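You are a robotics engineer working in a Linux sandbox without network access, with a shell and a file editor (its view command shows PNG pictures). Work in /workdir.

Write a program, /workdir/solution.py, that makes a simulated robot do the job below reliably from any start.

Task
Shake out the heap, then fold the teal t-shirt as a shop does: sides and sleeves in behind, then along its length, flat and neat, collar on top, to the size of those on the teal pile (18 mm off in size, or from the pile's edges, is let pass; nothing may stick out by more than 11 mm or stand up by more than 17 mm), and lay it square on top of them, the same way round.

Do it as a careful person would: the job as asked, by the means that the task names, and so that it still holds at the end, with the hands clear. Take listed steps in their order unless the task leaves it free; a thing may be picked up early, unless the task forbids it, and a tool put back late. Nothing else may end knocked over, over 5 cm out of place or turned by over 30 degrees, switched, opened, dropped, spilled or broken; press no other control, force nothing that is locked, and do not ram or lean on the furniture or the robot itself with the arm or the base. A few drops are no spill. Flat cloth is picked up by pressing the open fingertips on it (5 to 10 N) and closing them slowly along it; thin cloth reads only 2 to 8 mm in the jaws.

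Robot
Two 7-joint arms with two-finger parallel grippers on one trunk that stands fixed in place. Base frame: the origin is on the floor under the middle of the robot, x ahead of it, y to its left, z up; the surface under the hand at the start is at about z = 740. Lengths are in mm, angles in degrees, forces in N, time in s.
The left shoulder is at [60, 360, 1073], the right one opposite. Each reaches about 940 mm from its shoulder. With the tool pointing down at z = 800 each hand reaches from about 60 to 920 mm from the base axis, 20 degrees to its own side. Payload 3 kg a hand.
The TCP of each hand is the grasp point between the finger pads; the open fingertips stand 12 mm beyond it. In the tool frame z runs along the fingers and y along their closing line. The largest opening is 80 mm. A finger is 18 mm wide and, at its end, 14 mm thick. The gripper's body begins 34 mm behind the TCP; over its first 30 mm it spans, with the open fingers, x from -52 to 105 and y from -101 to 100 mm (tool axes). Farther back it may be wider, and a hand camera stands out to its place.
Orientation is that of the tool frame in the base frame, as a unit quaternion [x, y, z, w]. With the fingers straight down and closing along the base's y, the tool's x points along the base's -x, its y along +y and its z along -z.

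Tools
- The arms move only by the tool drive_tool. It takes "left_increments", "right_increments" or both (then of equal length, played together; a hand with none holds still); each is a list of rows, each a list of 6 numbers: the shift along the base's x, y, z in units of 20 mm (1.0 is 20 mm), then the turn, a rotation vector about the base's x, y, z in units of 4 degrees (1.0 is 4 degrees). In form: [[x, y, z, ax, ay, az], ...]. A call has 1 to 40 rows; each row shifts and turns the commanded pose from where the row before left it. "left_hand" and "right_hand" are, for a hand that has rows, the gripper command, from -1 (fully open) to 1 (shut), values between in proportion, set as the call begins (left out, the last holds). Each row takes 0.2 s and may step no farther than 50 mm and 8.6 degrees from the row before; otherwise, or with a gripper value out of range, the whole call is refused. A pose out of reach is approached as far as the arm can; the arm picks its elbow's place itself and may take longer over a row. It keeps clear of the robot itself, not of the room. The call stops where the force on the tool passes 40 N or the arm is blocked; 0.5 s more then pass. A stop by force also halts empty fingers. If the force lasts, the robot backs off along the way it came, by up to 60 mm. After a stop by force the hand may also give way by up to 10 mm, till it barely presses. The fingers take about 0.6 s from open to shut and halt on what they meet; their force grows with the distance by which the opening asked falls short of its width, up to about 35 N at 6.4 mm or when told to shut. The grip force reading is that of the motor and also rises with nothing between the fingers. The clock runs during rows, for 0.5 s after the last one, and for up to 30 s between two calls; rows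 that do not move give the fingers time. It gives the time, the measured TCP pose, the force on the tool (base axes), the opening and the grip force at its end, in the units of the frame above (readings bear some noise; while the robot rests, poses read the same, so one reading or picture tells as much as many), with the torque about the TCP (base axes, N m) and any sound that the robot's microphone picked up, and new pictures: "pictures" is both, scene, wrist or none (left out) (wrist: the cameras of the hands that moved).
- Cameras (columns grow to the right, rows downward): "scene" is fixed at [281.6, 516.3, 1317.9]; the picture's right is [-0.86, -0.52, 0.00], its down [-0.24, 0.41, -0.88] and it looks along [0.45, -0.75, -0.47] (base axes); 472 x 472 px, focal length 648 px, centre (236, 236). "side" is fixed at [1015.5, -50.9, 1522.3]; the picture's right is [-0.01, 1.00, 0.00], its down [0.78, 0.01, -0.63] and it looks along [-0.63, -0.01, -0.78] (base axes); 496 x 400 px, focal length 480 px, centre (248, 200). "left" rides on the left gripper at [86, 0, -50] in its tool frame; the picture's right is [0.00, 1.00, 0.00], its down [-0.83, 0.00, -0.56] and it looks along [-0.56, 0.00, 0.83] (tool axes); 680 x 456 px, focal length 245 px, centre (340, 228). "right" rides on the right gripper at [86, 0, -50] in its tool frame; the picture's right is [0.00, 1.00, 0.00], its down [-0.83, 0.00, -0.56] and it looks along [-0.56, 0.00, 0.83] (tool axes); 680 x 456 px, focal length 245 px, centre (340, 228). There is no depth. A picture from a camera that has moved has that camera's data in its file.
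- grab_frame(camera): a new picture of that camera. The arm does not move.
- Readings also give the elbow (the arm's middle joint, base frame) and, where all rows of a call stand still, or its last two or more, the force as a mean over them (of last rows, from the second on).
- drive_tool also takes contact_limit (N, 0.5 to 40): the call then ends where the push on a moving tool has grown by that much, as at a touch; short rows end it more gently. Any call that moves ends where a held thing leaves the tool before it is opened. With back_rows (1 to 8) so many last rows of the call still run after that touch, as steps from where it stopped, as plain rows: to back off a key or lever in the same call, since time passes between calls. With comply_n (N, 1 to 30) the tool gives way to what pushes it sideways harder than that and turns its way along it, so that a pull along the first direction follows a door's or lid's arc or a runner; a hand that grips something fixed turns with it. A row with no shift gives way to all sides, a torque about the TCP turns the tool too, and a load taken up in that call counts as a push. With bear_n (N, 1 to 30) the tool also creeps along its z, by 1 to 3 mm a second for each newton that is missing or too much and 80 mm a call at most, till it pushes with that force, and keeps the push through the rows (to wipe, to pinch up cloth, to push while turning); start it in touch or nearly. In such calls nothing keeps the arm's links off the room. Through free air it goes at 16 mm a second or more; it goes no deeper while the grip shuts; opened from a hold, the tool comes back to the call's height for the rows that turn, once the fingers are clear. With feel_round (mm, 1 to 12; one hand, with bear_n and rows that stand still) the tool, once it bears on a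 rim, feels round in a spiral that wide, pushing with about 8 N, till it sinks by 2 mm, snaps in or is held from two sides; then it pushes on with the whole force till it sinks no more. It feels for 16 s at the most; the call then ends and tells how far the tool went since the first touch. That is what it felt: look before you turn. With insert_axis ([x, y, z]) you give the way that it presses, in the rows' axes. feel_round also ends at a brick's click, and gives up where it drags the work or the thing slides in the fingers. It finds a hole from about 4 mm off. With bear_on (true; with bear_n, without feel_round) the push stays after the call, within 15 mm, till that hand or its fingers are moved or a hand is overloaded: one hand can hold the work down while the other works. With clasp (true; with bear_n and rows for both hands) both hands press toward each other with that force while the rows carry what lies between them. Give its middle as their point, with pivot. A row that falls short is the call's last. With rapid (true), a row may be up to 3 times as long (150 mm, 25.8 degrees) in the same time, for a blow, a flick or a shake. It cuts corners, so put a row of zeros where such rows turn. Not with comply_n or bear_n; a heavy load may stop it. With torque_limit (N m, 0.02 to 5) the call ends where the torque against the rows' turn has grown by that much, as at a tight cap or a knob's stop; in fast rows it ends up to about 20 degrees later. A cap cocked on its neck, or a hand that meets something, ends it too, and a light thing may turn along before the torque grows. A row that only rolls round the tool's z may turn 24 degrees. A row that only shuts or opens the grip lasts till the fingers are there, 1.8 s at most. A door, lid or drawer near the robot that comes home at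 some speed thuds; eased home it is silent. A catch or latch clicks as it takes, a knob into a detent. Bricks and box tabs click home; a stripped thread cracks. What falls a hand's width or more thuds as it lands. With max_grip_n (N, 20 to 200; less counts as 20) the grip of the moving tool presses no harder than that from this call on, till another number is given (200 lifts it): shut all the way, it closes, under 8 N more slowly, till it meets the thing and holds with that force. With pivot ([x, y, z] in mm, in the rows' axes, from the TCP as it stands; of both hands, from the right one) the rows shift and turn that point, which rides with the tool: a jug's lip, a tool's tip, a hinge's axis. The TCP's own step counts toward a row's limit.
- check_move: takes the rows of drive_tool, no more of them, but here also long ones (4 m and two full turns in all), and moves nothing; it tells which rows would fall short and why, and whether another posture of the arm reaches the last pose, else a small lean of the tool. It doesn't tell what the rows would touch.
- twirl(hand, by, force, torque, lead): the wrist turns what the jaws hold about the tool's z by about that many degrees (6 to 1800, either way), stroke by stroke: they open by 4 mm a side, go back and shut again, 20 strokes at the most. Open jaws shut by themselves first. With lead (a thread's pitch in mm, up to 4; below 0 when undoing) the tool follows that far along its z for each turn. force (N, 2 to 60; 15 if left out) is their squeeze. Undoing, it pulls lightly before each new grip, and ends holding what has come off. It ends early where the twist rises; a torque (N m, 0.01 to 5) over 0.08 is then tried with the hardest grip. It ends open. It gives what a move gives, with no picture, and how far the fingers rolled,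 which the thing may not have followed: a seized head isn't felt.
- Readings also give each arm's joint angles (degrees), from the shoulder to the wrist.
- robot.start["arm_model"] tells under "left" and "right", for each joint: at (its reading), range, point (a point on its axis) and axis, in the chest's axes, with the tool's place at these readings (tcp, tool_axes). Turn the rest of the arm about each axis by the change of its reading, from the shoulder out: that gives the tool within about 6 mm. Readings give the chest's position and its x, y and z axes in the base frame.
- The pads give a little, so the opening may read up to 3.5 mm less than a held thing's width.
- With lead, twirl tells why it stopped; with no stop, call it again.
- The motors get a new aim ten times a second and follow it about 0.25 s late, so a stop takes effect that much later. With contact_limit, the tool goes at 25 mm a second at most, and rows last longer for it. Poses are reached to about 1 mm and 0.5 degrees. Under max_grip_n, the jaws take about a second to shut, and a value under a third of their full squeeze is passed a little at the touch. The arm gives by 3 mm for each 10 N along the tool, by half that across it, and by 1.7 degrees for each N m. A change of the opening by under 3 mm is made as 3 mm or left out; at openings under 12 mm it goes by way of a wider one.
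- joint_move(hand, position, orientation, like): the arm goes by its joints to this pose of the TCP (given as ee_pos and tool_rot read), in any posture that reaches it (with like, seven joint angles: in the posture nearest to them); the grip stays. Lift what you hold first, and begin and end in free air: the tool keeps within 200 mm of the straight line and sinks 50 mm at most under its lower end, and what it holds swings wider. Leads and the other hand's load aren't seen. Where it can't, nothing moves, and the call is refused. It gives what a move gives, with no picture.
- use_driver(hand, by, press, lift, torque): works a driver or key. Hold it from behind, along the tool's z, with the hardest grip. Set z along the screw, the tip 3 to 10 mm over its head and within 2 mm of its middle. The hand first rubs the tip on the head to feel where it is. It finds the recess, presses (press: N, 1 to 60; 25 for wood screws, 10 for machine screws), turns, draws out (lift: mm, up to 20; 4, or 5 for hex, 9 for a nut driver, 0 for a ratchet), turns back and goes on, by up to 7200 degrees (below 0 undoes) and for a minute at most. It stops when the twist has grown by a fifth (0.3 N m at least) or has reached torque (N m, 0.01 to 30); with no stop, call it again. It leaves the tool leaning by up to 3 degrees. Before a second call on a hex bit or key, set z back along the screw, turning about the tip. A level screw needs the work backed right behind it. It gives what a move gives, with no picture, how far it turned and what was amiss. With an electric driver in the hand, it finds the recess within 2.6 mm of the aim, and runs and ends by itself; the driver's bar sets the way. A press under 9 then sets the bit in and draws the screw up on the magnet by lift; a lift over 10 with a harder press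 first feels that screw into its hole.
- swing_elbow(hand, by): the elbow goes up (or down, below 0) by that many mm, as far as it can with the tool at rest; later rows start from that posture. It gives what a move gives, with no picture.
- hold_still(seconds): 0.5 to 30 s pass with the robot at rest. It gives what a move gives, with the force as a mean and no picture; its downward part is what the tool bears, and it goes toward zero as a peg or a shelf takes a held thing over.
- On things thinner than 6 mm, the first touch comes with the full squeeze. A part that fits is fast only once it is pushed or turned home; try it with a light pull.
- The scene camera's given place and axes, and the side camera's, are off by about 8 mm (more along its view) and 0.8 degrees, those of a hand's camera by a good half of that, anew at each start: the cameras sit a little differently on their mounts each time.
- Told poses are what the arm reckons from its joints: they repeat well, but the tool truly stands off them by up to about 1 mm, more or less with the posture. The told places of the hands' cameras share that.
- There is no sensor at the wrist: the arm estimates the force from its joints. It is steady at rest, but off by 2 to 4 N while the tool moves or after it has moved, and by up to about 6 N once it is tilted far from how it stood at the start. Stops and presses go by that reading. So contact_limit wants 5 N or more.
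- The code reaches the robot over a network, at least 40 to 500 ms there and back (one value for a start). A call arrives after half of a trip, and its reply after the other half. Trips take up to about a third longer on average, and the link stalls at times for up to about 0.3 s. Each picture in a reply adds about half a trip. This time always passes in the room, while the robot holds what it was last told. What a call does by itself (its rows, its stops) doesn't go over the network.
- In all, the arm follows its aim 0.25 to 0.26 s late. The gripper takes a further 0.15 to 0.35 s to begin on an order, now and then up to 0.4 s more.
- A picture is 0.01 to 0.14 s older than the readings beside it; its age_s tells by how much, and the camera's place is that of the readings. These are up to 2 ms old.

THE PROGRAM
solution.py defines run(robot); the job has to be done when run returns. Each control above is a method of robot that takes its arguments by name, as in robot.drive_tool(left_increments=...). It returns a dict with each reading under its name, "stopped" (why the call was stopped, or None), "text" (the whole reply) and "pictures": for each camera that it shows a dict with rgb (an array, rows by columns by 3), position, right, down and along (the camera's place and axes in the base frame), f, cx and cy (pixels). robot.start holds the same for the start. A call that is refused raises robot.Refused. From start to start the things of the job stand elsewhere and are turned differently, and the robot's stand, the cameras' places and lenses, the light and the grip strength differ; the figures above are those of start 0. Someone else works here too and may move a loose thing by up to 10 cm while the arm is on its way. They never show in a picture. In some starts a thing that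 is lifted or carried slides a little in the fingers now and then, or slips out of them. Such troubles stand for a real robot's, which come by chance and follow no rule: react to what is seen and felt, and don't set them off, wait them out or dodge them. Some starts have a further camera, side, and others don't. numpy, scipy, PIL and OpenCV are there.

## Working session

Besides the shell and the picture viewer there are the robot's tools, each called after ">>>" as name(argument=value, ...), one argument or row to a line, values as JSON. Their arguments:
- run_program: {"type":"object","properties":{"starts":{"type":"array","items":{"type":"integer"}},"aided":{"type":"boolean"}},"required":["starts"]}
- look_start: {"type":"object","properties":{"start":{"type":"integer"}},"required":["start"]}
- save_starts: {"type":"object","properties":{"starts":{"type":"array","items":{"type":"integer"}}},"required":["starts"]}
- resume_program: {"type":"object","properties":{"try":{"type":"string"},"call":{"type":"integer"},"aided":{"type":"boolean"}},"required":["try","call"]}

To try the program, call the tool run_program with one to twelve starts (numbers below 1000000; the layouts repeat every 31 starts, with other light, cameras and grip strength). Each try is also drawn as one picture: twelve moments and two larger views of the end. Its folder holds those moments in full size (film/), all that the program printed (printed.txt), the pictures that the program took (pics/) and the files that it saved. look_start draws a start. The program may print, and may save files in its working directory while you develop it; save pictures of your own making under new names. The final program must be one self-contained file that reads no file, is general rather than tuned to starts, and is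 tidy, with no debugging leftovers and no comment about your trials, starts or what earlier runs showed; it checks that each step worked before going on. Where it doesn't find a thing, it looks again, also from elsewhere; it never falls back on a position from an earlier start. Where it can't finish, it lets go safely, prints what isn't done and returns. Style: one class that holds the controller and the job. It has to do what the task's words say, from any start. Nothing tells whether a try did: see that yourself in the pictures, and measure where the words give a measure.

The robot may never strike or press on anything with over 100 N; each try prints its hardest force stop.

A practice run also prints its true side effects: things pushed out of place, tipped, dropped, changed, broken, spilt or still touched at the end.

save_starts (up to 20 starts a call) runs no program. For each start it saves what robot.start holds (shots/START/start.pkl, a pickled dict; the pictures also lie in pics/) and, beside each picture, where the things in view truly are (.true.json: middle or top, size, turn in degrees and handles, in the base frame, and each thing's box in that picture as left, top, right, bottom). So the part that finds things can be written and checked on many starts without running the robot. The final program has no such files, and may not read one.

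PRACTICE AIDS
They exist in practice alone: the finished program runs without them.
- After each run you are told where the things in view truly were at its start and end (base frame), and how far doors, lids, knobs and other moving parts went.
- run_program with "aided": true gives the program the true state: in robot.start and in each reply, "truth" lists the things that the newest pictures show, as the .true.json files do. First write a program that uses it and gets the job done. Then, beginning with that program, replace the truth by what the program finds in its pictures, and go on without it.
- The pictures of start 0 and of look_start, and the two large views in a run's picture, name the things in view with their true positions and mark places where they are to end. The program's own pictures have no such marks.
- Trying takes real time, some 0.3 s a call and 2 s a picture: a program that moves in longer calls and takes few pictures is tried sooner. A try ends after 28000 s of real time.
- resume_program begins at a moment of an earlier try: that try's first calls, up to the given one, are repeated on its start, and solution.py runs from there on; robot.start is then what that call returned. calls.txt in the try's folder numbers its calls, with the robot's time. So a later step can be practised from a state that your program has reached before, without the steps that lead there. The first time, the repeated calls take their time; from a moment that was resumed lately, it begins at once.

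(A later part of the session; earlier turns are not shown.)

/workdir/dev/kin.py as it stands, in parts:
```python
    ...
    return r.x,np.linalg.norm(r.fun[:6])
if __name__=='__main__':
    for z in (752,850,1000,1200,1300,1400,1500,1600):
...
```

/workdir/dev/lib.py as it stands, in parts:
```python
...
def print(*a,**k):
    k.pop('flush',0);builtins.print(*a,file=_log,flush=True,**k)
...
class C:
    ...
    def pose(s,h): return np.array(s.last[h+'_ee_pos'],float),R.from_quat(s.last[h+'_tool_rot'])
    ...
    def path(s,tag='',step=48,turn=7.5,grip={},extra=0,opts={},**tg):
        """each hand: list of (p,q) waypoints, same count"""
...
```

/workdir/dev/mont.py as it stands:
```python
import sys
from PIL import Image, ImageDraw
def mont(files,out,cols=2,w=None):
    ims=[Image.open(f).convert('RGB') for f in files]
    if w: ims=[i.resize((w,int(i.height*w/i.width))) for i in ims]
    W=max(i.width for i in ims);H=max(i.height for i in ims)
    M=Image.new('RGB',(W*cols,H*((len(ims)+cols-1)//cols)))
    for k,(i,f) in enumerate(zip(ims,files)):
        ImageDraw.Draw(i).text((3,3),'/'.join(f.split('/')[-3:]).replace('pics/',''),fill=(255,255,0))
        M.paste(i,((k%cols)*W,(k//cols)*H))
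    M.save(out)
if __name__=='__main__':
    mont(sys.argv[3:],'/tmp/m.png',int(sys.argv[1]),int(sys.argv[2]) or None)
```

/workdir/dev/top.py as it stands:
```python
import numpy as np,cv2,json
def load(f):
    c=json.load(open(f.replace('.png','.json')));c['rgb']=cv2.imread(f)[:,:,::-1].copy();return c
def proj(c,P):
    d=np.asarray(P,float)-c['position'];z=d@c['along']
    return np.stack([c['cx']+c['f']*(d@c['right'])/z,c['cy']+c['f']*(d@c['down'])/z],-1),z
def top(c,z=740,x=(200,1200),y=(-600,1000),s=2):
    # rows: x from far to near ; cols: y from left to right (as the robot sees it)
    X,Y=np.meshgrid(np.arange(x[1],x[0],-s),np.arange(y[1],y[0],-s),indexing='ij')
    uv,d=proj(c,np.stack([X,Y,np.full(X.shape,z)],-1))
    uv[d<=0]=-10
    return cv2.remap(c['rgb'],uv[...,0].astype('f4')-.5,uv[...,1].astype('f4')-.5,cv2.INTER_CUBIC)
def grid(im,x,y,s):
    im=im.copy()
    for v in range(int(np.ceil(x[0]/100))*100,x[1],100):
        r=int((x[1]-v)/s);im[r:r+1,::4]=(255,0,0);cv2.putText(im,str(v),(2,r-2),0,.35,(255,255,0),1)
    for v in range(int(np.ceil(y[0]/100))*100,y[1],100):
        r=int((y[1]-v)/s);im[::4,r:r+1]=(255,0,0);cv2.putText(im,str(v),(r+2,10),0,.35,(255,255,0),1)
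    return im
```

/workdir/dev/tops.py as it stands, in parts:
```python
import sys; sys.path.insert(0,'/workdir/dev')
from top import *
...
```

View /tmp/m.png

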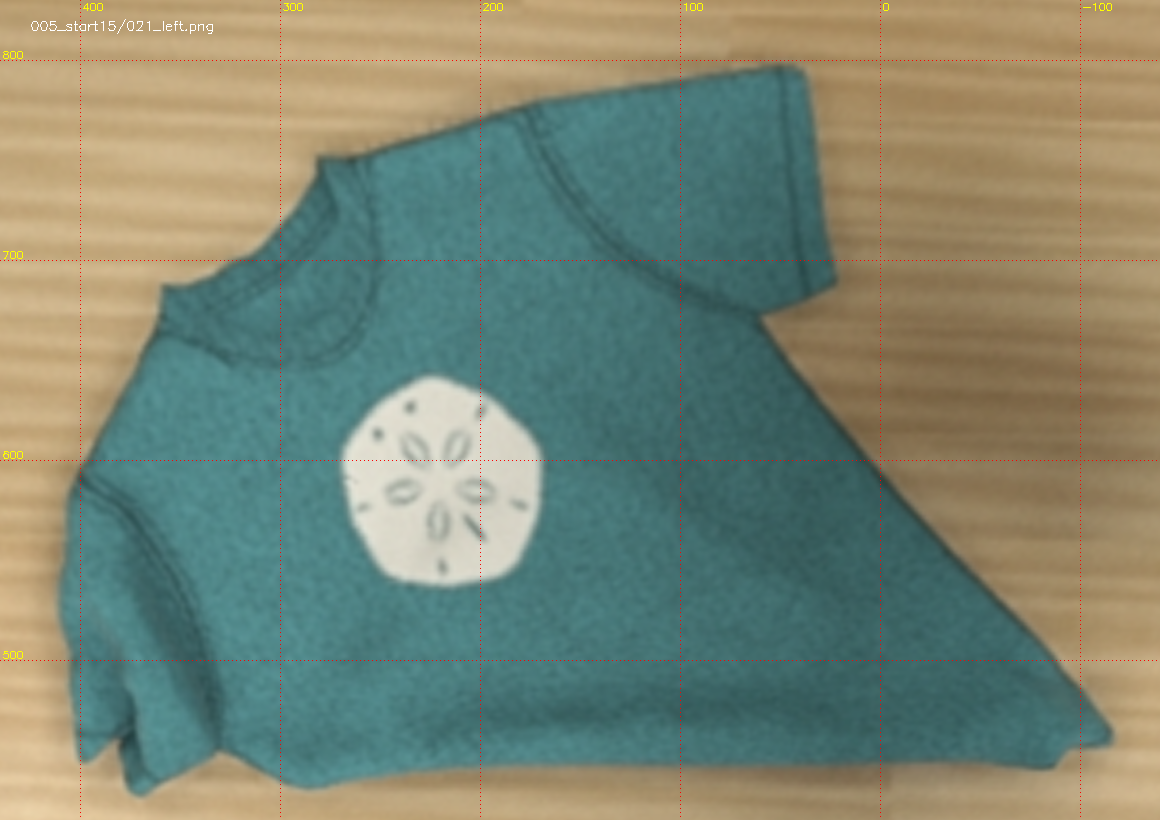

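```bash
cd /workdir; cat > dev/core.py <<'E'
import cv2
import numpy as np
from scipy.optimize import least_squares
from scipy.spatial import cKDTree
from scipy.spatial.transform import Rotation

HANDS = ("left", "right")
DOWN = Rotation.from_quat([0, 1, 0, 0])
HALF = np.array([(13, 0), (9, 28), (0, 51), (13, 64), (47, 147), (119, 266), (214, 210), (202, 169),
                 (478, 170)], float)


def unit(v):
    return np.asarray(v, float) / max(np.linalg.norm(v), 1e-9)


def heading(v):
    return np.degrees(np.arctan2(v[1], v[0]))


def ray(degrees):
    return np.array([np.cos(np.radians(degrees)), np.sin(np.radians(degrees))])


def across(v):
    return np.array([-v[1], v[0]])


def rotation(pose):
    lean = Rotation.from_rotvec([pose[5], -pose[4], 0], degrees=True)
    return lean * Rotation.from_euler("z", pose[3], degrees=True) * DOWN


def place(frame, points):
    """Points of a plane figure, put at frame = (x, y, heading)."""
    axis = ray(frame[2])
    return np.asarray(points, float) @ np.array([axis, across(axis)]) + frame[:2]


def local(frame, points):
    axis = ray(frame[2])
    return (np.asarray(points, float) - frame[:2]) @ np.array([axis, across(axis)]).T


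def trace(polygon, step=4.0):
    """Evenly spaced points round a polygon, with their outward normals."""
    ring = np.vstack([polygon, polygon[:1]])
    run = np.r_[0, np.cumsum(np.linalg.norm(np.diff(ring, axis=0), axis=1))]
    at = np.linspace(0, run[-1], max(int(run[-1] / step), 8), endpoint=False)
    points = np.c_[np.interp(at, run, ring[:, 0]), np.interp(at, run, ring[:, 1])]
    along = np.roll(points, -1, 0) - np.roll(points, 1, 0)
    along /= np.linalg.norm(along, axis=1, keepdims=True) + 1e-9
    turn = np.sign(cv2.contourArea(points.astype("f4"), oriented=True))
    return points, turn * np.c_[along[:, 1], -along[:, 0]]


def project(cam, points):
    d = np.asarray(points, float) - cam["position"]
    depth = np.maximum(d @ cam["along"], 1e-3)
    return np.stack([cam["cx"] + cam["f"] * (d @ cam["right"]) / depth,
                     cam["cy"] + cam["f"] * (d @ cam["down"]) / depth], -1) - 0.5


def lift_to(cam, pixels, z):
    p = np.asarray(pixels, float) + 0.5
    rays = (cam["along"] + np.outer((p[:, 0] - cam["cx"]) / cam["f"], cam["right"])
            + np.outer((p[:, 1] - cam["cy"]) / cam["f"], cam["down"]))
    return cam["position"][:2] + rays[:, :2] * ((z - cam["position"][2]) / rays[:, 2:])


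class TopView:
    """A picture redrawn as seen from straight above on a level plane."""

    def __init__(self, cam, z, centre, half=520, step=1.5):
        self.cam, self.z, self.step = cam, z, step
        self.origin = np.asarray(centre, float) - half
        n = int(2 * half / step)
        x, y = np.meshgrid(self.origin[0] + step * np.arange(n), self.origin[1] + step * np.arange(n))
        uv = np.clip(project(cam, np.stack([x, y, np.full_like(x, z)], -1)), -9, 9999).astype("f4")
        self.rgb = cv2.remap(cam["rgb"].astype("f4"), uv[..., 0], uv[..., 1], cv2.INTER_LINEAR)
        self.seen = (uv.min(-1) > 1) & (uv < np.array(cam["rgb"].shape[1::-1]) - 2).all(-1)
        r, g, b = cv2.split(cv2.GaussianBlur(self.rgb, (0, 0), 1.0))
        cold = (g + b) / 2
        self.teal = ((cold - r > 0.08 * (cold + r) + 2) & (g > 1.1 * r) & self.seen).astype("u1")
        self.teal = cv2.morphologyEx(self.teal, cv2.MORPH_OPEN, np.ones((3, 3), "u1"))

    def pixels(self, points):
        return np.round((np.asarray(points) - self.origin) / self.step).astype("i4")

    def fill(self, polygon):
        return cv2.fillPoly(np.zeros_like(self.teal), [self.pixels(polygon)], 1)

    def outlines(self, mask, least=4000):
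        found = cv2.findContours(mask, cv2.RETR_EXTERNAL, cv2.CHAIN_APPROX_NONE)[0]
        found = sorted((c for c in found if cv2.contourArea(c) * self.step ** 2 > least), key=cv2.contourArea)
        return [c[:, 0] * self.step + self.origin for c in found[::-1]]

    def prints(self, least=300):
        """(area, middle) of the light patches that teal cloth surrounds, the largest first."""
        found, tree = cv2.findContours(self.teal, cv2.RETR_CCOMP, cv2.CHAIN_APPROX_NONE)
        patches = []
        for c, link in zip(found, tree[0] if found else []):
            m = cv2.moments(c)
            if link[3] >= 0 and m["m00"] * self.step ** 2 > least:
                inside = cv2.fillPoly(np.zeros_like(self.teal), [c], 1) > 0
                blue = np.median(self.rgb[inside][:, 2])
                red = np.median(self.rgb[inside][:, 0])
                if blue > 0.74 * red and red > 1.3 * np.median(self.rgb[self.teal > 0][:, 0]):
                    patches.append((m["m00"] * self.step ** 2,
                                    np.array([m["m10"], m["m01"]]) / m["m00"] * self.step + self.origin))
        return sorted(patches, key=lambda p: -p[0])


def settle(model, outline, frame, reaches=(25, 15, 10, 7, 7), weights=None):
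    """Slides a model outline onto a seen one; gives the frame and each model point's miss."""
    points, normals = model
    seen, seen_normals = trace(outline, 3.0)
    seen_normals = sum(np.roll(seen_normals, k, 0) for k in (-1, 0, 1)) / 3
    tree = cKDTree(np.c_[seen, 14 * seen_normals])
    frame = np.array(frame, float)
    for reach in list(reaches) + [None]:
        p, n = place(frame, points), place(np.r_[0, 0, frame[2]], normals)
        miss, nearest = tree.query(np.c_[p, 14 * n])
        if reach is None:
            return frame, miss
        w = 1 / (1 + (miss / reach) ** 4) * (1 if weights is None else weights)
        arm = p - frame[:2]
        jacobian = np.c_[n, np.radians(arm[:, 0] * n[:, 1] - arm[:, 1] * n[:, 0])]
        gap = ((seen[nearest] - p) * n).sum(1)
        frame += np.linalg.solve(jacobian.T @ (jacobian * w[:, None]) + 0.05 * np.eye(3), jacobian.T @ (w * gap))


def match(polygon, outline, headings=range(0, 360, 8), keep=5, cell=6.0):
    """The frame at which most of a polygon's edge lies on a seen outline, with each point's miss."""
    model = trace(polygon)
    middle = model[0].mean(0)
    size = 192
    seen, seen_normals = trace(outline)
    origin = seen.mean(0) - cell * size / 2

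    def field(points, normals):
        grid = np.zeros((size, size), complex)
        at = np.round(points / cell).astype(int) % size
        np.add.at(grid, (at[:, 0], at[:, 1]), normals[:, 0] + 1j * normals[:, 1])
        return np.fft.fft2(grid)

    k = np.fft.fftfreq(size)
    target = field(seen - origin, seen_normals) * np.exp(-2 * (np.pi * 1.5) ** 2 * (k[:, None] ** 2 + k ** 2))
    trials = []
    for angle in headings:
        turn = np.r_[0, 0, angle]
        score = np.fft.ifft2(target * field(place(turn, model[0] - middle), place(turn, model[1])).conj()).real
        best = np.unravel_index(score.argmax(), score.shape)
        trials.append((score.max(), np.r_[origin + cell * np.array(best) - place(turn, middle), angle]))
    fits = [settle(model, outline, f) for _, f in sorted(trials, key=lambda t: -t[0])[:keep]]
    return max(fits, key=lambda fit: np.sum(1 / (1 + (fit[1] / 10) ** 4)))


SHIRT = np.vstack([HALF, HALF[:0:-1] * [1, -1]])
E
cat > dev/t_fit.py <<'E'
import sys,glob,time; sys.path.insert(0,'/workdir/dev')
from core import *
import top
def load(f):
    c=top.load(f)
    for k in ('position','right','down','along'): c[k]=np.array(c[k])
    return c
def show(v,polys=(),pts=(),txt='',size=420):
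    im=np.clip(v.rgb,0,255).astype('u1').copy()
    for p,col in polys: cv2.polylines(im,[v.pixels(p)],True,col,1)
    for p,col in pts: cv2.circle(im,tuple(int(a) for a in v.pixels(p)),3,col,-1)
    im=np.ascontiguousarray(im.transpose(1,0,2)[::-1,::-1])
    im=cv2.resize(im,(size,size),interpolation=cv2.INTER_AREA)
    cv2.putText(im,txt,(3,14),0,.42,(255,255,255),1)
    return im
def sheet(ims,cols,out='/tmp/m.png'):
    ims=list(ims)
    while len(ims)%cols: ims.append(0*ims[0])
    cv2.imwrite(out,np.vstack([np.hstack(ims[k:k+cols]) for k in range(0,len(ims),cols)])[:,:,::-1])
if __name__=='__main__':
    ims=[]
    for i in (1, 32, 63, 15, 46, 77, 12, 43):
        t=time.time()
        v=TopView(load(sorted(glob.glob(f'runs/005_start{i}/pics/*left.png'))[-1]),744,(650,200),380)
        o=v.outlines(v.teal)[0]
        f,miss=match(SHIRT,o)
        ims.append(show(v,[(place(f,SHIRT),(255,0,0)),(o,(255,255,0))],txt=f'{i} {np.mean(miss<10):.2f} {[int(a) for a,_ in v.prints()]} {time.time()-t:.2f}s',size=380))
    sheet(ims,4)
E
python3 dev/t_fit.py
```

```text
(no output)
```

View /tmp/m.png

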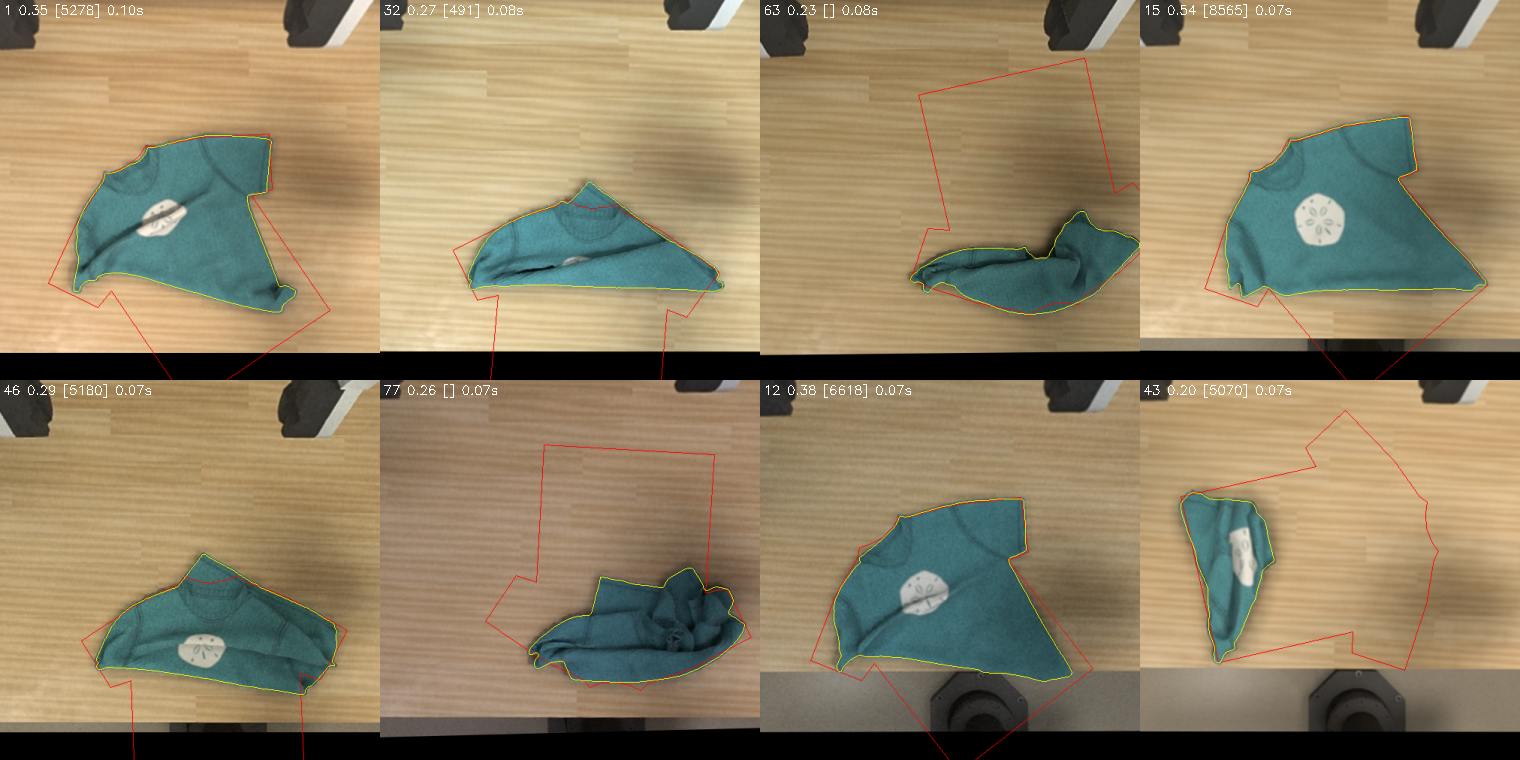

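```bash
cd /workdir; cat > dev/arm.py <<'E'


class Arms:
    def __init__(self, robot):
        self.robot = robot
        self.read = robot.start
        model = robot.start["arm_model"]
        chest = np.array(robot.start["chest position"])
        self.shoulder = {h: chest + model[h]["point"][0] for h in HANDS}
        self.aim = {h: self.measured(h, 0.0) for h in HANDS}
        self.mount = {h: np.zeros(6) for h in HANDS}
        self.table_z = 740.0

    def measured(self, hand, near_yaw):
        turn = Rotation.from_quat(self.read[hand + "_tool_rot"])
        z = turn.apply([0, 0, 1])
        pose = np.r_[self.read[hand + "_ee_pos"], 0, unit(z[:2]) * np.degrees(np.arccos(np.clip(-z[2], -1, 1)))]
        yaw = (rotation(pose).inv() * turn).as_rotvec(degrees=True)[2]
        pose[3] = near_yaw + (-yaw - near_yaw + 180) % 360 - 180
        return pose

    def stretch(self, hand, pose):
        """How far the wrist is from the shoulder."""
        lean = np.radians(np.linalg.norm(pose[4:]))
        z = np.r_[np.sin(lean) * unit(pose[4:]), -np.cos(lean)]
        to = pose[:3] - 207 * z - self.shoulder[hand]
        return np.hypot(to @ z, np.linalg.norm(to - (to @ z) * z) - 88)

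    def outward(self, hand, point):
        return unit(np.asarray(point[:2]) - self.shoulder[hand][:2])

    def eased(self, hand, pose):
        """The pose, leaned outward (and at last drawn in) until the arm reaches it."""
        pose = np.array(pose, float)
        out = self.outward(hand, pose)
        while self.stretch(hand, pose) > 713:
            if pose[4:] @ out < 50:
                pose[4:] += 0.25 * out
            else:
                pose[:2] -= 2 * out
        return pose

    def drive(self, rows, grip=None, **options):
        arguments = {h + "_increments": r for h, r in rows.items()}
        arguments.update({h + "_hand": float(np.clip(1 - w / 40, -1, 1)) for h, w in (grip or {}).items()})
        self.read = self.robot.drive_tool(**arguments, **options)
        return self.read

    def glide(self, paths, speed=48.0, grip=None, rest=0, rapid=False, **options):
        """Moves one hand or both, in step, through poses (x, y, z, yaw, lean x, lean y)."""
        paths = {h: np.atleast_2d(np.array(p, float)) for h, p in paths.items()}
        legs = len(next(iter(paths.values())))
        speeds = np.broadcast_to(speed, legs)
        most = 25.0 if rapid else 8.4
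        track = {h: [self.aim[h]] for h in paths}
        for leg in range(legs):
            ends = {h: (track[h][-1], self.eased(h, p[leg])) for h, p in paths.items()}
            count = max(1, *(int(np.ceil(np.linalg.norm((b - a)[:3]) / speeds[leg] - 1e-6)) for a, b in ends.values()))
            while True:
                part = {h: [a] + [self.eased(h, a + (b - a) * (i + 1) / count) for i in range(count)]
                        for h, (a, b) in ends.items()}
                steps = np.vstack([self.increments(p) for p in part.values()])
                excess = max(np.linalg.norm(steps[:, 3:], axis=1).max() * 4 / most,
                             np.linalg.norm(steps[:, :3], axis=1).max() * 20 / (149.5 if rapid else 49.8))
                if excess <= 1:
                    break
                count = max(count + 1, int(count * min(excess, 2)))
            for h in paths:
                track[h] += part[h][1:]
        for h in paths:
            track[h] += [track[h][-1]] * rest
        total = len(track[h]) - 1
        if rapid:
            options["rapid"] = True
        for first in range(0, total, 40):
            last = min(first + 40, total)
            shown = options if last == total else {k: v for k, v in options.items() if k != "pictures"}
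            reply = self.drive({h: self.increments(t[first:last + 1]).tolist() for h, t in track.items()}, grip, **shown)
            cut = bool(reply["stopped"]) or "out of reach" in reply["text"]
            for h in paths:
                self.aim[h] = track[h][last]
                now = self.measured(h, self.aim[h][3])
                if cut or np.linalg.norm((now - self.aim[h])[:3]) > 25:
                    self.aim[h] = now
            if cut:
                return False
        return True

    @staticmethod
    def increments(track):
        track = np.array(track)
        turns = Rotation.concatenate([rotation(p) for p in track])
        return np.c_[np.diff(track[:, :3], axis=0) / 20, (turns[1:] * turns[:-1].inv()).as_rotvec(degrees=True) / 4]

    def moved(self, hand, dx=0.0, dy=0.0, dz=0.0):
        return self.aim[hand] + [dx, dy, dz, 0, 0, 0]
E
cat > dev/log.py <<'E'


import os, time, builtins, pickle
_log = open('log.txt', 'a')
def log(*a): builtins.print(*a, file=_log, flush=True)
def ints(v): return [int(round(a)) for a in np.ravel(v)]
START = int(os.getcwd().split('start')[-1].split('_')[0])
class Spy:
    def __init__(s, robot):
        s.r = robot; s.start = robot.start; s.Refused = robot.Refused; s.n = 0; s.t = robot.start['time_s']; s.truth = robot.start.get('truth'); s.pics = []
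    def __getattr__(s, name):
        def f(**kw):
            t = time.time(); L = getattr(s.r, name)(**kw); s.n += 1
            hs = [h for h in HANDS if h + '_increments' in kw]
            import inspect
            tag = '/'.join([f.function for f in inspect.stack()[1:6] if f.function not in ('drive', 'glide', 'run', '<module>')][:2])
            if hs:
                log(f"#{s.n} {tag} r{len(kw[hs[0]+'_increments'])} t={L['time_s']} ({L['time_s']-s.t:.1f}/{time.time()-t:.0f})", *[f"{h[0]}:{ints(L[h+'_ee_pos'])} F{ints(L[h+'_contact_force'])} w{L[h+'_width']}" for h in hs])
            else: log(f"#{s.n} {tag} {name}")
            s.t = L.get('time_s', s.t)
            for l in L['text'].split('\n'):
                if not any(l.startswith(a) for a in ('time_s', 'left_', 'right_', 'chest', 'left joints', 'right joints', 'stops so far')) and hs: log('     !', l[:260])
            if L.get('truth'):
                s.truth = L['truth']
                for t in s.truth:
                    if t['name'] == 'teal t-shirt': log('      T', *[ints(p) for p in t['own_corners']], 'n', ints(t['neck']), t['lies_open'], t['top_z'], {k: v for k, v in t.items() if k not in ('name', 'corners', 'own_corners', 'neck', 'lies_open', 'top_z', 'centre', 'box')} or '')
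            return L
        return f
    def shirt(s): return [t for t in s.truth if t['name'] == 'teal t-shirt'][0]
E
cat > dev/exp.py <<'E'
def run(robot):
    a = Arms(Spy(robot)); shots = [(a.read, )]
    def shot(l, r):
        a.glide({'left': l, 'right': r}, rapid=True, speed=100, rest=1, pictures='wrist'); shots.append((a.read,))
    shot([560, 250, 1200, 0, -12, 0], [540, -250, 1200, 0, -12, 0])
    shot([600, 200, 1180, -90, 0, 15], [600, -200, 1180, 90, 0, -15])
    shot([600, 200, 1200, -180, 30, 0], [560, -220, 1200, 175, 30, 0])
    shot([640, 130, 1000, -180, 20, -15], [600, -220, 1000, 175, 20, 0])
    shot([600, 200, 950, -90, 0, 0], [650, -250, 950, 100, 0, 0])
    pickle.dump([{k: v for k, v in s[0].items() if k != 'text'} for s in shots], open('shots.pkl', 'wb'))
E
cat dev/core.py dev/arm.py dev/log.py dev/exp.py > solution.py
```

```text
(no output)
```

>>> run_program(
  starts=[2,7,13,18],
)

```text
start 2: the program ran to its end; ended at 9 s after 5 calls; force stops 0; side effects: none; picture: runs/006_start2/film.png
truly, at the start (base frame, mm): teal t-shirt middle [666.0, 5.0, 770.0], its own corners (two of the hem, then the upper outer ends) [[601.0, 53.0, 742.0], [645.0, -17.0, 745.0], [622.0, -70.0, 741.0], [648.0, 109.0, 741.0]], the middle of its top edge [748.0, -54.0, 749.0], 18% lying open; folded teal t-shirt middle [648.0, -283.0, 771.0], turned -81.0 degrees; folded teal t-shirt middle [660.0, -271.0, 750.0], turned -83.0 degrees
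truly, at the end (base frame, mm): teal t-shirt middle [666.0, 5.0, 770.0], its own corners (two of the hem, then the upper outer ends) [[601.0, 53.0, 742.0], [645.0, -17.0, 745.0], [622.0, -70.0, 741.0], [648.0, 109.0, 741.0]], the middle of its top edge [748.0, -54.0, 749.0], 18% lying open; folded teal t-shirt middle [648.0, -283.0, 771.0], turned -81.0 degrees; folded teal t-shirt middle [660.0, -271.0, 750.0], turned -83.0 degrees

start 7: the program ran to its end; ended at 9 s after 5 calls; force stops 0; side effects: none; picture: runs/006_start7/film.png
truly, at the start (base frame, mm): teal t-shirt middle [707.0, -8.0, 770.0], its own corners (two of the hem, then the upper outer ends) [[645.0, 42.0, 742.0], [685.0, -30.0, 745.0], [661.0, -82.0, 741.0], [693.0, 96.0, 741.0]], the middle of its top edge [787.0, -71.0, 749.0], 18% lying open; folded teal t-shirt middle [526.0, -219.0, 771.0], turned -138.0 degrees; folded teal t-shirt middle [533.0, -225.0, 750.0], turned -140.0 degrees
truly, at the end (base frame, mm): teal t-shirt middle [707.0, -8.0, 770.0], its own corners (two of the hem, then the upper outer ends) [[645.0, 42.0, 742.0], [685.0, -30.0, 745.0], [661.0, -82.0, 741.0], [693.0, 96.0, 741.0]], the middle of its top edge [787.0, -71.0, 749.0], 18% lying open; folded teal t-shirt middle [526.0, -219.0, 771.0], turned -138.0 degrees; folded teal t-shirt middle [533.0, -225.0, 750.0], turned -140.0 degrees

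start 13: the program ran to its end; ended at 11 s after 5 calls; force stops 0; side effects: none; picture: runs/006_start13/film.png
truly, at the start (base frame, mm): teal t-shirt middle [684.0, -28.0, 770.0], its own corners (two of the hem, then the upper outer ends) [[621.0, 22.0, 742.0], [662.0, -50.0, 745.0], [638.0, -102.0, 741.0], [669.0, 75.0, 741.0]], the middle of its top edge [764.0, -91.0, 749.0], 18% lying open; folded teal t-shirt middle [773.0, -313.0, 771.0], turned -98.0 degrees
truly, at the end (base frame, mm): teal t-shirt middle [684.0, -28.0, 770.0], its own corners (two of the hem, then the upper outer ends) [[621.0, 22.0, 742.0], [662.0, -50.0, 745.0], [638.0, -102.0, 741.0], [669.0, 75.0, 741.0]], the middle of its top edge [764.0, -91.0, 749.0], 18% lying open; folded teal t-shirt middle [773.0, -313.0, 771.0], turned -98.0 degrees; folded teal t-shirt middle [782.0, -318.0, 750.0], turned -100.0 degrees

start 18: the program ran to its end; ended at 10 s after 5 calls; force stops 0; side effects: none; picture: runs/006_start18/film.png
truly, at the start (base frame, mm): teal t-shirt middle [594.0, 110.0, 770.0], its own corners (two of the hem, then the upper outer ends) [[517.0, 134.0, 742.0], [582.0, 82.0, 745.0], [579.0, 25.0, 741.0], [543.0, 202.0, 741.0]], the middle of its top edge [692.0, 81.0, 749.0], 18% lying open; folded teal t-shirt middle [572.0, -134.0, 771.0], turned -91.0 degrees; folded teal t-shirt middle [581.0, -131.0, 750.0], turned -93.0 degrees
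truly, at the end (base frame, mm): teal t-shirt middle [594.0, 110.0, 770.0], its own corners (two of the hem, then the upper outer ends) [[517.0, 134.0, 742.0], [582.0, 82.0, 745.0], [579.0, 25.0, 741.0], [543.0, 202.0, 741.0]], the middle of its top edge [692.0, 81.0, 749.0], 18% lying open; folded teal t-shirt middle [572.0, -134.0, 771.0], turned -91.0 degrees; folded teal t-shirt middle [581.0, -131.0, 750.0], turned -93.0 degrees
```

```bash
cd /workdir; cat runs/006_start2/log.txt; python3 dev/mont.py 5 400 runs/006_start2/pics/00[1-9]_left.png runs/006_start2/pics/00[1-9]_right.png  runs/006_start7/pics/00[1-9]_right.png
```

```text
#1 shot r3 t=1.3 (1.3/2) l:[560, 250, 1200] F[0, 1, -1] w79.9 r:[540, -250, 1200] F[0, 1, 1] w79.9
#2 shot r5 t=3.1 (1.8/2) l:[600, 200, 1180] F[-1, 0, -1] w79.9 r:[600, -200, 1180] F[0, 0, -1] w79.9
#3 shot r5 t=5.0 (1.9/2) l:[600, 199, 1200] F[0, -1, -1] w79.9 r:[560, -220, 1200] F[-1, 0, -1] w79.9
#4 shot r4 t=6.7 (1.7/2) l:[640, 130, 1000] F[-1, 1, 0] w79.9 r:[600, -220, 1000] F[0, 0, 0] w79.9
#5 shot r5 t=8.6 (1.9/2) l:[600, 200, 950] F[-1, 0, 0] w79.9 r:[650, -250, 950] F[0, 0, 1] w79.9
```

View /tmp/m.png

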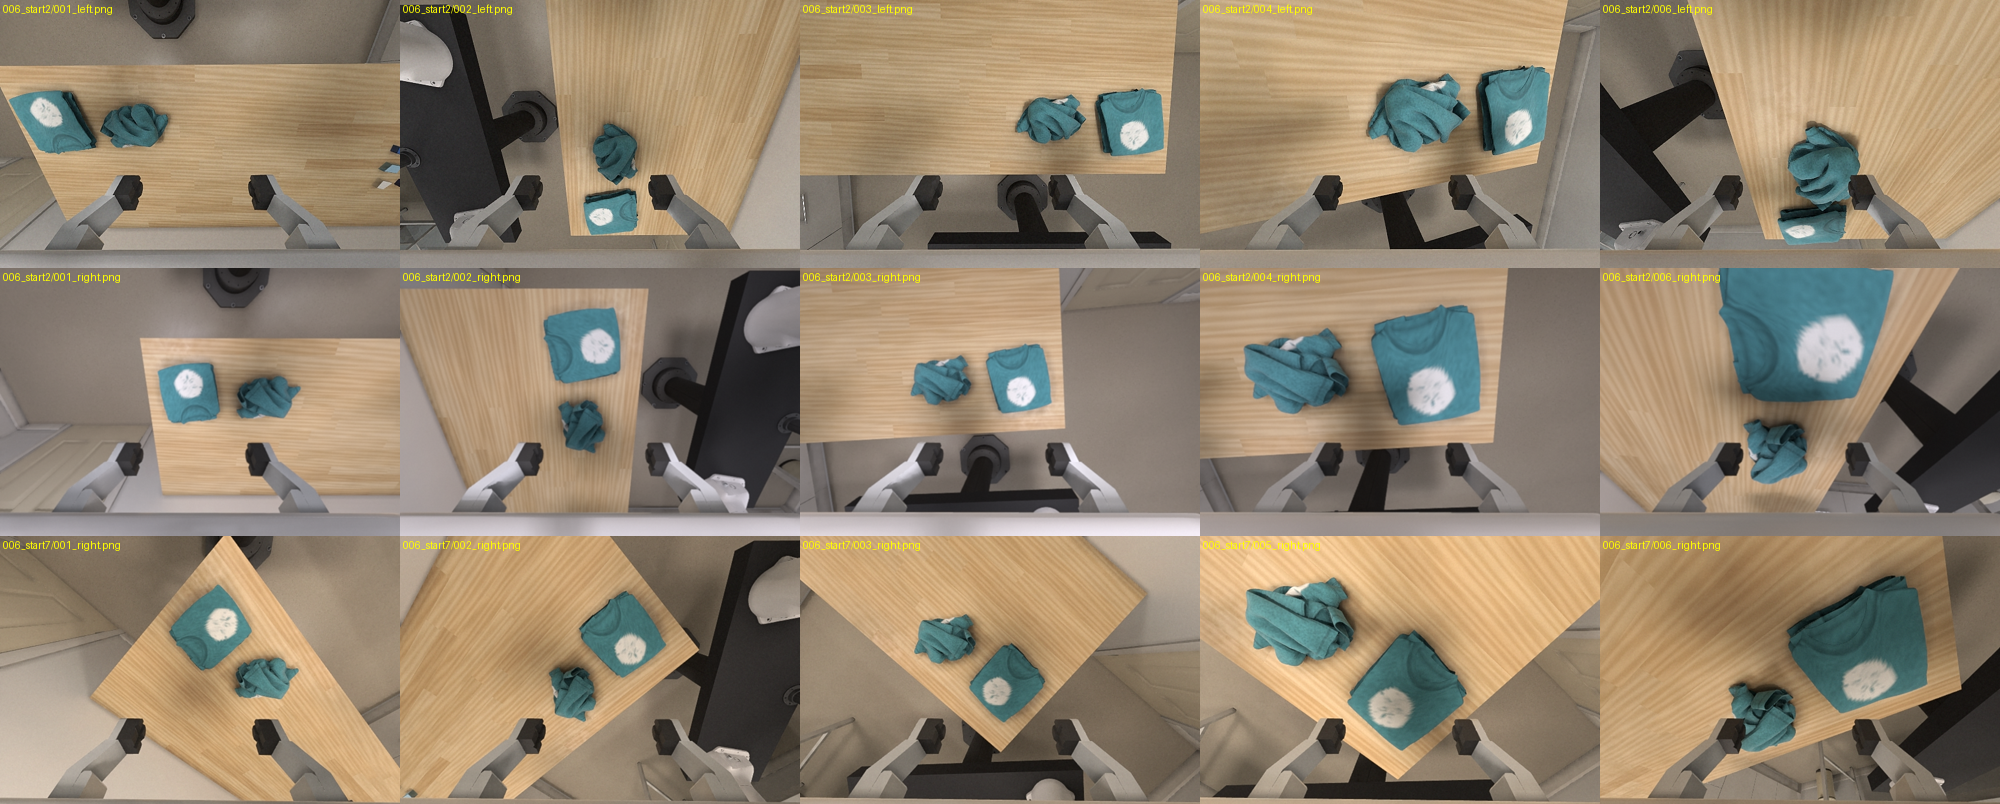

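```bash
cd /workdir; cat >> dev/core.py <<'E'


def corrected(cam, mount):
    """A hand camera's data with its mount's offset (mm) and twist (degrees), in its own axes, put right."""
    axes = np.array([cam["right"], cam["down"], cam["along"]])
    right, down, along = Rotation.from_rotvec(mount[3:6], degrees=True).as_matrix().T @ axes
    return dict(cam, position=cam["position"] + mount[:3] @ axes, right=right, down=down, along=along)


def sight_lines(cam, pixels):
    p = np.asarray(pixels, float) + 0.5
    rays = (cam["along"] + np.outer((p[:, 0] - cam["cx"]) / cam["f"], cam["right"])
            + np.outer((p[:, 1] - cam["cy"]) / cam["f"], cam["down"]))
    return rays / np.linalg.norm(rays, axis=1, keepdims=True)


def calibrate(shots, z, centre):
    """The mounts of the hand cameras at which the sight lines to the same features meet."""
    sift = cv2.SIFT_create(900, contrastThreshold=0.008, enable_precise_upscale=True)
    marks = []
    for _, cam in shots:
        view = TopView(cam, z + 20, centre, 450, 1.6)
        grey = np.clip(view.rgb.mean(2), 0, 255).astype("u1")
        keys, codes = sift.detectAndCompute(grey, cv2.erode(view.seen.astype("u1"), np.ones((15, 15), "u1")))
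        at = np.array([k.pt for k in keys]).reshape(-1, 2) * view.step + view.origin
        marks.append((at, project(cam, np.c_[at, np.full(len(at), view.z)]), codes))
    pairs = []
    for i in range(len(shots)):
        for j in range(i):
            if min(len(marks[i][0]), len(marks[j][0])) < 2:
                continue
            good = np.array([(m.queryIdx, m.trainIdx) for m, n in cv2.BFMatcher().knnMatch(marks[i][2], marks[j][2], 2)
                             if m.distance < 0.8 * n.distance], int).reshape(-1, 2)
            good = good[np.linalg.norm(marks[i][0][good[:, 0]] - marks[j][0][good[:, 1]], axis=1) < 45]
            if len(good):
                pairs.append((i, j, marks[i][1][good[:, 0]], marks[j][1][good[:, 1]]))

    def misses(x):
        cams = [corrected(cam, x.reshape(2, -1)[HANDS.index(hand)]) for hand, cam in shots]
        for c,(hand,_) in zip(cams,shots):
            if x.size>12: c["f"]=c["f"]*(1+x.reshape(2,-1)[HANDS.index(hand)][6]/100)
        gaps = [x / np.tile([5, 5, 5, 0.5, 0.5, 0.5, 1][:x.size//2], 2)]
        for i, j, a, b in pairs:
            normal = np.cross(sight_lines(cams[i], a), sight_lines(cams[j], b))
            gaps.append(normal @ (cams[i]["position"] - cams[j]["position"]) / (np.linalg.norm(normal, axis=1) + 0.03))
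        return np.concatenate(gaps)

    x = np.zeros(NP*2)
    for scale in (5.0, 1.0):
        x = least_squares(misses, x, loss="cauchy", f_scale=scale, max_nfev=15).x
    r=misses(x)[NP*2:]
    print(len(r),np.median(abs(misses(0*x)[NP*2:])).round(2),np.median(abs(r)).round(2))
    return dict(zip(HANDS, x.reshape(2, -1)))
NP=6
E
cat > dev/t_cal.py <<'E'
import sys,pickle,time; sys.path.insert(0,'/workdir/dev')
import core
from t_fit import *
np.set_printoptions(precision=2,suppress=True)
for st,(px,py) in {2:(648,-283),7:(526,-219),13:(773,-313),18:(572,-134)}.items():
    S=pickle.load(open(f'runs/006_start{st}/shots.pkl','rb'))
    shots=[(h,s['pictures'][h]) for s in S for h in HANDS]
    for NP,sub in ((7,shots),(6,shots),(6,shots[2:10]),(6,shots[2:8])):
        core.NP=NP
        t=time.process_time();m=calibrate(sub,740,(650,-50));print(st,NP,len(sub),m['left'],m['right'],round(time.process_time()-t,1))
        if NP==6 and len(sub)==12: M=m
    for mm in ({h:np.zeros(6) for h in HANDS},M):
        P=[]
        for h,c in shots:
            p=TopView(corrected(c,mm[h]),780,(px,py),200,1).prints()
            if p and p[0][0]>6000: P.append(p[0][1])
        print('   disc',len(P),np.mean(P,0)-[px,py],np.std(P,0))
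E
python3 dev/t_cal.py
```

```text
2620 3.81 0.63
2 7 12 [ 4.03  2.69 -8.02  0.47 -0.08  0.26  0.21] [  4.62   0.99 -10.32  -0.19  -0.09  -0.1   -0.14] 3.6
2620 3.81 0.63
2 6 12 [ 4.04  2.81 -7.11  0.49 -0.08  0.26] [  4.62   1.12 -10.9   -0.17  -0.09  -0.1 ] 3.5
1408 3.37 0.59
2 6 8 [ 3.97  2.76 -6.85  0.49 -0.09  0.29] [  4.34   1.41 -10.51  -0.15  -0.06  -0.08] 1.9
831 3.45 0.52
2 6 6 [ 3.57  3.36 -6.2   0.55 -0.06  0.28] [  4.37   1.58 -10.37  -0.13  -0.06  -0.11] 1.3
   disc 11 [-42.17   3.53] [2.9 5.4]
   disc 11 [-43.51   0.01] [1.14 2.14]
3163 4.59 1.07
7 7 12 [-4.25 -1.63 -0.95  0.04 -0.16 -0.09 -0.34] [ 1.44 -2.36 -4.86  0.36 -0.53 -0.11 -0.17] 3.6
3163 4.59 1.1
7 6 12 [-4.33 -1.74 -1.88  0.03 -0.16 -0.09] [ 1.41 -2.45 -5.09  0.36 -0.53 -0.12] 3.5
1462 5.32 1.08
7 6 8 [-6.65 -1.59  1.    0.15  0.03 -0.05] [ 1.45 -3.36 -2.61  0.34 -0.53 -0.12] 2.0
975 6.23 0.98
7 6 6 [-5.26 -3.13  2.66  0.04 -0.09 -0.05] [ 1.91 -4.12 -0.9   0.29 -0.57 -0.15] 1.3
   disc 9 [-23.71  39.52] [4.08 4.31]
   disc 9 [-24.21  38.39] [1.38 2.81]
2436 2.04 0.6
13 7 12 [-1.94 -0.38 -9.47 -0.35  0.13 -0.03 -0.01] [ 0.77  1.56 -0.08 -0.03  0.21 -0.47 -0.35] 3.2
2436 2.04 0.6
13 6 12 [-1.9  -0.48 -9.27 -0.36  0.12 -0.02] [ 1.04  1.78 -1.14 -0.    0.18 -0.47] 3.2
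1365 2.04 0.58
13 6 8 [-1.7  -0.25 -9.61 -0.35  0.11 -0.03] [ 1.06  1.99 -1.37  0.02  0.19 -0.48] 1.9
756 1.87 0.62
13 6 6 [ -2.15   0.2  -10.97  -0.34   0.14  -0.03] [ 0.79  1.01 -2.94 -0.1   0.22 -0.44] 1.3
   disc 11 [-46.8   16.97] [2.63 9.33]
   disc 11 [-45.2   11.52] [0.89 0.97]
3014 2.63 0.66
18 7 12 [-0.34  0.11  3.17  0.33  0.23  0.26 -0.41] [-1.97 -0.99  0.36 -0.54  0.09  0.38 -0.59] 3.3
3014 2.63 0.67
18 6 12 [-0.42 -0.02  1.96  0.33  0.24  0.26] [-2.06 -1.08 -1.74 -0.53  0.09  0.38] 3.1
1923 2.65 0.58
18 6 8 [-0.51 -0.14  2.6   0.34  0.25  0.27] [-0.99 -1.59 -0.85 -0.57  0.01  0.36] 1.7
1368 2.74 0.51
18 6 6 [-0.37 -0.33  3.62  0.35  0.25  0.26] [-1.56 -1.3  -0.17 -0.52  0.05  0.36] 1.2
   disc 10 [-44.14   2.7 ] [2.68 2.68]
   disc 10 [-43.96   5.93] [1.12 2.69]
```

```bash
cd /workdir; python3 - <<'E'
s=open('dev/core.py').read()
s=s.replace('''        for c,(hand,_) in zip(cams,shots):
            if x.size>12: c["f"]=c["f"]*(1+x.reshape(2,-1)[HANDS.index(hand)][6]/100)
''','').replace("[5, 5, 5, 0.5, 0.5, 0.5, 1][:x.size//2]","[5, 5, 5, 0.5, 0.5, 0.5]").replace("NP*2)\n    for scale","12)\n    for scale")
s=s.replace('''    r=misses(x)[NP*2:]
    print(len(r),np.median(abs(misses(0*x)[NP*2:])).round(2),np.median(abs(r)).round(2))
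''','').replace("NP=6\n","")
a=s.index("def lift_to");b=s.index("class TopView")
s=s[:a]+s[b:]
s+='''

def box(length, width):
    return np.array([(1, 1), (-1, 1), (-1, -1), (1, -1)]) * [length / 2, width / 2]


def square_up(outline, frame, size):
    """Sets each side of a rectangle on the outline; gives its frame, its size and the share of it that was seen."""
    points, normals = trace(outline, 2.0)
    frame, size = np.array(frame, float), np.array(size, float)
    for reach in (30, 18, 10, 8):
        p, n = local(frame, points), local(np.r_[0, 0, frame[2]], normals)
        sides, turns, share = np.array([size / 2, -size / 2]).T, [], []
        for axis in (0, 1):
            for k, sign in enumerate((1, -1)):
                near = ((abs(p[:, axis] - sides[axis, k]) < reach) & (sign * n[:, axis] > 0.6)
                        & (abs(p[:, 1 - axis]) < 0.45 * size[1 - axis]))
                share.append(min(near.sum() * 2.0 / (0.9 * size[1 - axis]), 1))
                if near.sum() > 15:
                    slope, sides[axis, k] = np.polyfit(p[near, 1 - axis], p[near, axis], 1)
                    turns.append((slope if axis else -slope, p[near, 1 - axis].var() * near.sum()))
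        turn = np.average([t for t, _ in turns], weights=[w for _, w in turns]) if turns else 0.0
        frame = np.r_[place(frame, sides.mean(1)), frame[2] + np.degrees(turn)]
        size = sides[:, 0] - sides[:, 1]
    return frame, size, float(np.mean(share))


def find_pile(view, size):
    """The folded shirt that shows its print: (frame with its axis toward the collar, size, score, print)."""
    best = None
    for _, middle in view.prints(4000):
        for outline in view.outlines(view.teal):
            if cv2.pointPolygonTest(outline.astype("f4"), tuple(middle), False) < 0:
                continue
            model = trace(box(*size))
            fits = [settle(model, outline, np.r_[middle + 0.175 * size[0] * ray(a), a]) for a in range(0, 360, 15)]
            frame = max(fits, key=lambda fit: np.sum(1 / (1 + (fit[1] / 10) ** 4)))[0]
            found = min((square_up(outline, frame + [0, 0, a], size) for a in (0, 90, 180, 270)),
                        key=lambda f: np.linalg.norm(local(f[0], middle) + [0.175 * size[0], 0]) - 30 * f[2])
            if best is None or found[2] > best[2]:
                best = (*found, middle)
    return best if best and best[2] > 0.6 else None


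def find_table(views, point):
    """The table's edge between the robot and a point on the table, as a frame whose axis points inward."""
    votes = seen = 0
    for view in views:
        r, _, b = cv2.split(cv2.blur(view.rgb, (3, 3)) + 1)
        warmth = np.log(r / b) + 0.15 * np.log(r)
        cloth = cv2.dilate(view.teal, np.ones((7, 7), "u1")) > 0
        round_point = cv2.circle(np.zeros_like(view.teal), tuple(view.pixels(point)), int(190 / view.step), 1, -1) > 0
        wood = np.percentile(warmth[round_point & view.seen & ~cloth], 65)
        votes = votes + (((warmth > wood - 0.2) | cloth) & view.seen)
        seen = seen + view.seen
    top = cv2.morphologyEx((votes > 0.5 * seen).astype("u1"), cv2.MORPH_OPEN, np.ones((9, 9), "u1"))
    points, _ = trace(views[0].outlines(top)[0])
    best = None
    for angle in np.arange(-80, 80, 0.5):
        depth = points @ ray(angle)
        facing = (depth < np.asarray(point) @ ray(angle)) & (np.linalg.norm(points - point, axis=1) < 600)
        counts, bins = np.histogram(depth[facing], np.arange(-200, 1000, 3.0))
        counts = np.convolve(counts, [1, 2, 1], "same")
        if best is None or counts.max() > best[0]:
            best = (counts.max(), np.r_[(bins[counts.argmax()] + 1.5) * ray(angle), angle])
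    return best[1]
'''
open('dev/core.py','w').write(s)
E
cat > dev/t_pile.py <<'E'
import sys,pickle,time; sys.path.insert(0,'/workdir/dev')
from t_fit import *
np.set_printoptions(precision=1,suppress=True)
ims=[];ims2=[]
for st,(px,py,yaw) in {2:(648,-283,9),7:(526,-219,-48),13:(773,-313,-8),18:(572,-134,-1)}.items():
    S=pickle.load(open(f'runs/006_start{st}/shots.pkl','rb'))
    shots=[(h,s['pictures'][h]) for s in S[1:] for h in HANDS]
    m=calibrate(shots[:8],740,(650,-50))
    cams=[corrected(c,m[h]) for h,c in shots]
    for k in (1,5,7):
        t=time.time()
        v=TopView(cams[k],778,(px,py),200,1); p=find_pile(v,(244,215))
        print(st,k,p and (p[0]-[px,py,yaw],p[1],round(p[2],2)),round(time.time()-t,2))
    ims.append(show(v,[(place(p[0],box(*p[1])),(255,0,0)),(place(np.array([px,py,yaw]),box(244,215)),(255,255,0))],size=400))
    vs=[TopView(c,740,(600,50),600,4) for c in cams[:6]]
    e=find_table(vs,np.array([px,py])+[0,200]);print(e)
    ims2.append(show(vs[4],[(place(e,[(0,-900),(0,900)]),(255,0,0))],size=400))
sheet(ims+ims2,4)
E
python3 dev/t_pile.py
```

```text
2 1 (array([ -4.7,  -0.4, 358.9]), array([217.8, 198. ]), 1.0) 0.04
2 5 (array([ -1.1,  -0.2, 358.6]), array([220. , 198.2]), 1.0) 0.04
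2 7 (array([  0.3,  -0.6, 358.4]), array([219. , 197.9]), 1.0) 0.04
[449.5   0.    0. ]
7 1 (array([ 11.5,  11.8, 357.2]), array([218.5, 229.4]), 0.69) 0.04
7 5 (array([  2.3,   0.1, 358. ]), array([220.4, 196.7]), 0.99) 0.04
7 7 (array([  5.3,  -0.8, 357.9]), array([219.2, 198.1]), 0.97) 0.04
[ 211.8 -211.8  -45. ]
13 1 (array([ -9.3,   0.3, 358.4]), array([219.6, 196. ]), 1.0) 0.04
13 5 (array([ -5.2,   0.2, 358.6]), array([219.3, 198.8]), 1.0) 0.04
13 7 None 0.04Traceback (most recent call last):
  File "/workdir/dev/t_pile.py", line 14, in <module>
    ims.append(show(v,[(place(p[0],box(*p[1])),(255,0,0)),(place(np.array([px,py,yaw]),box(244,215)),(255,255,0))],size=400))
                              ~^^^
TypeError: 'NoneType' object is not subscriptable
```

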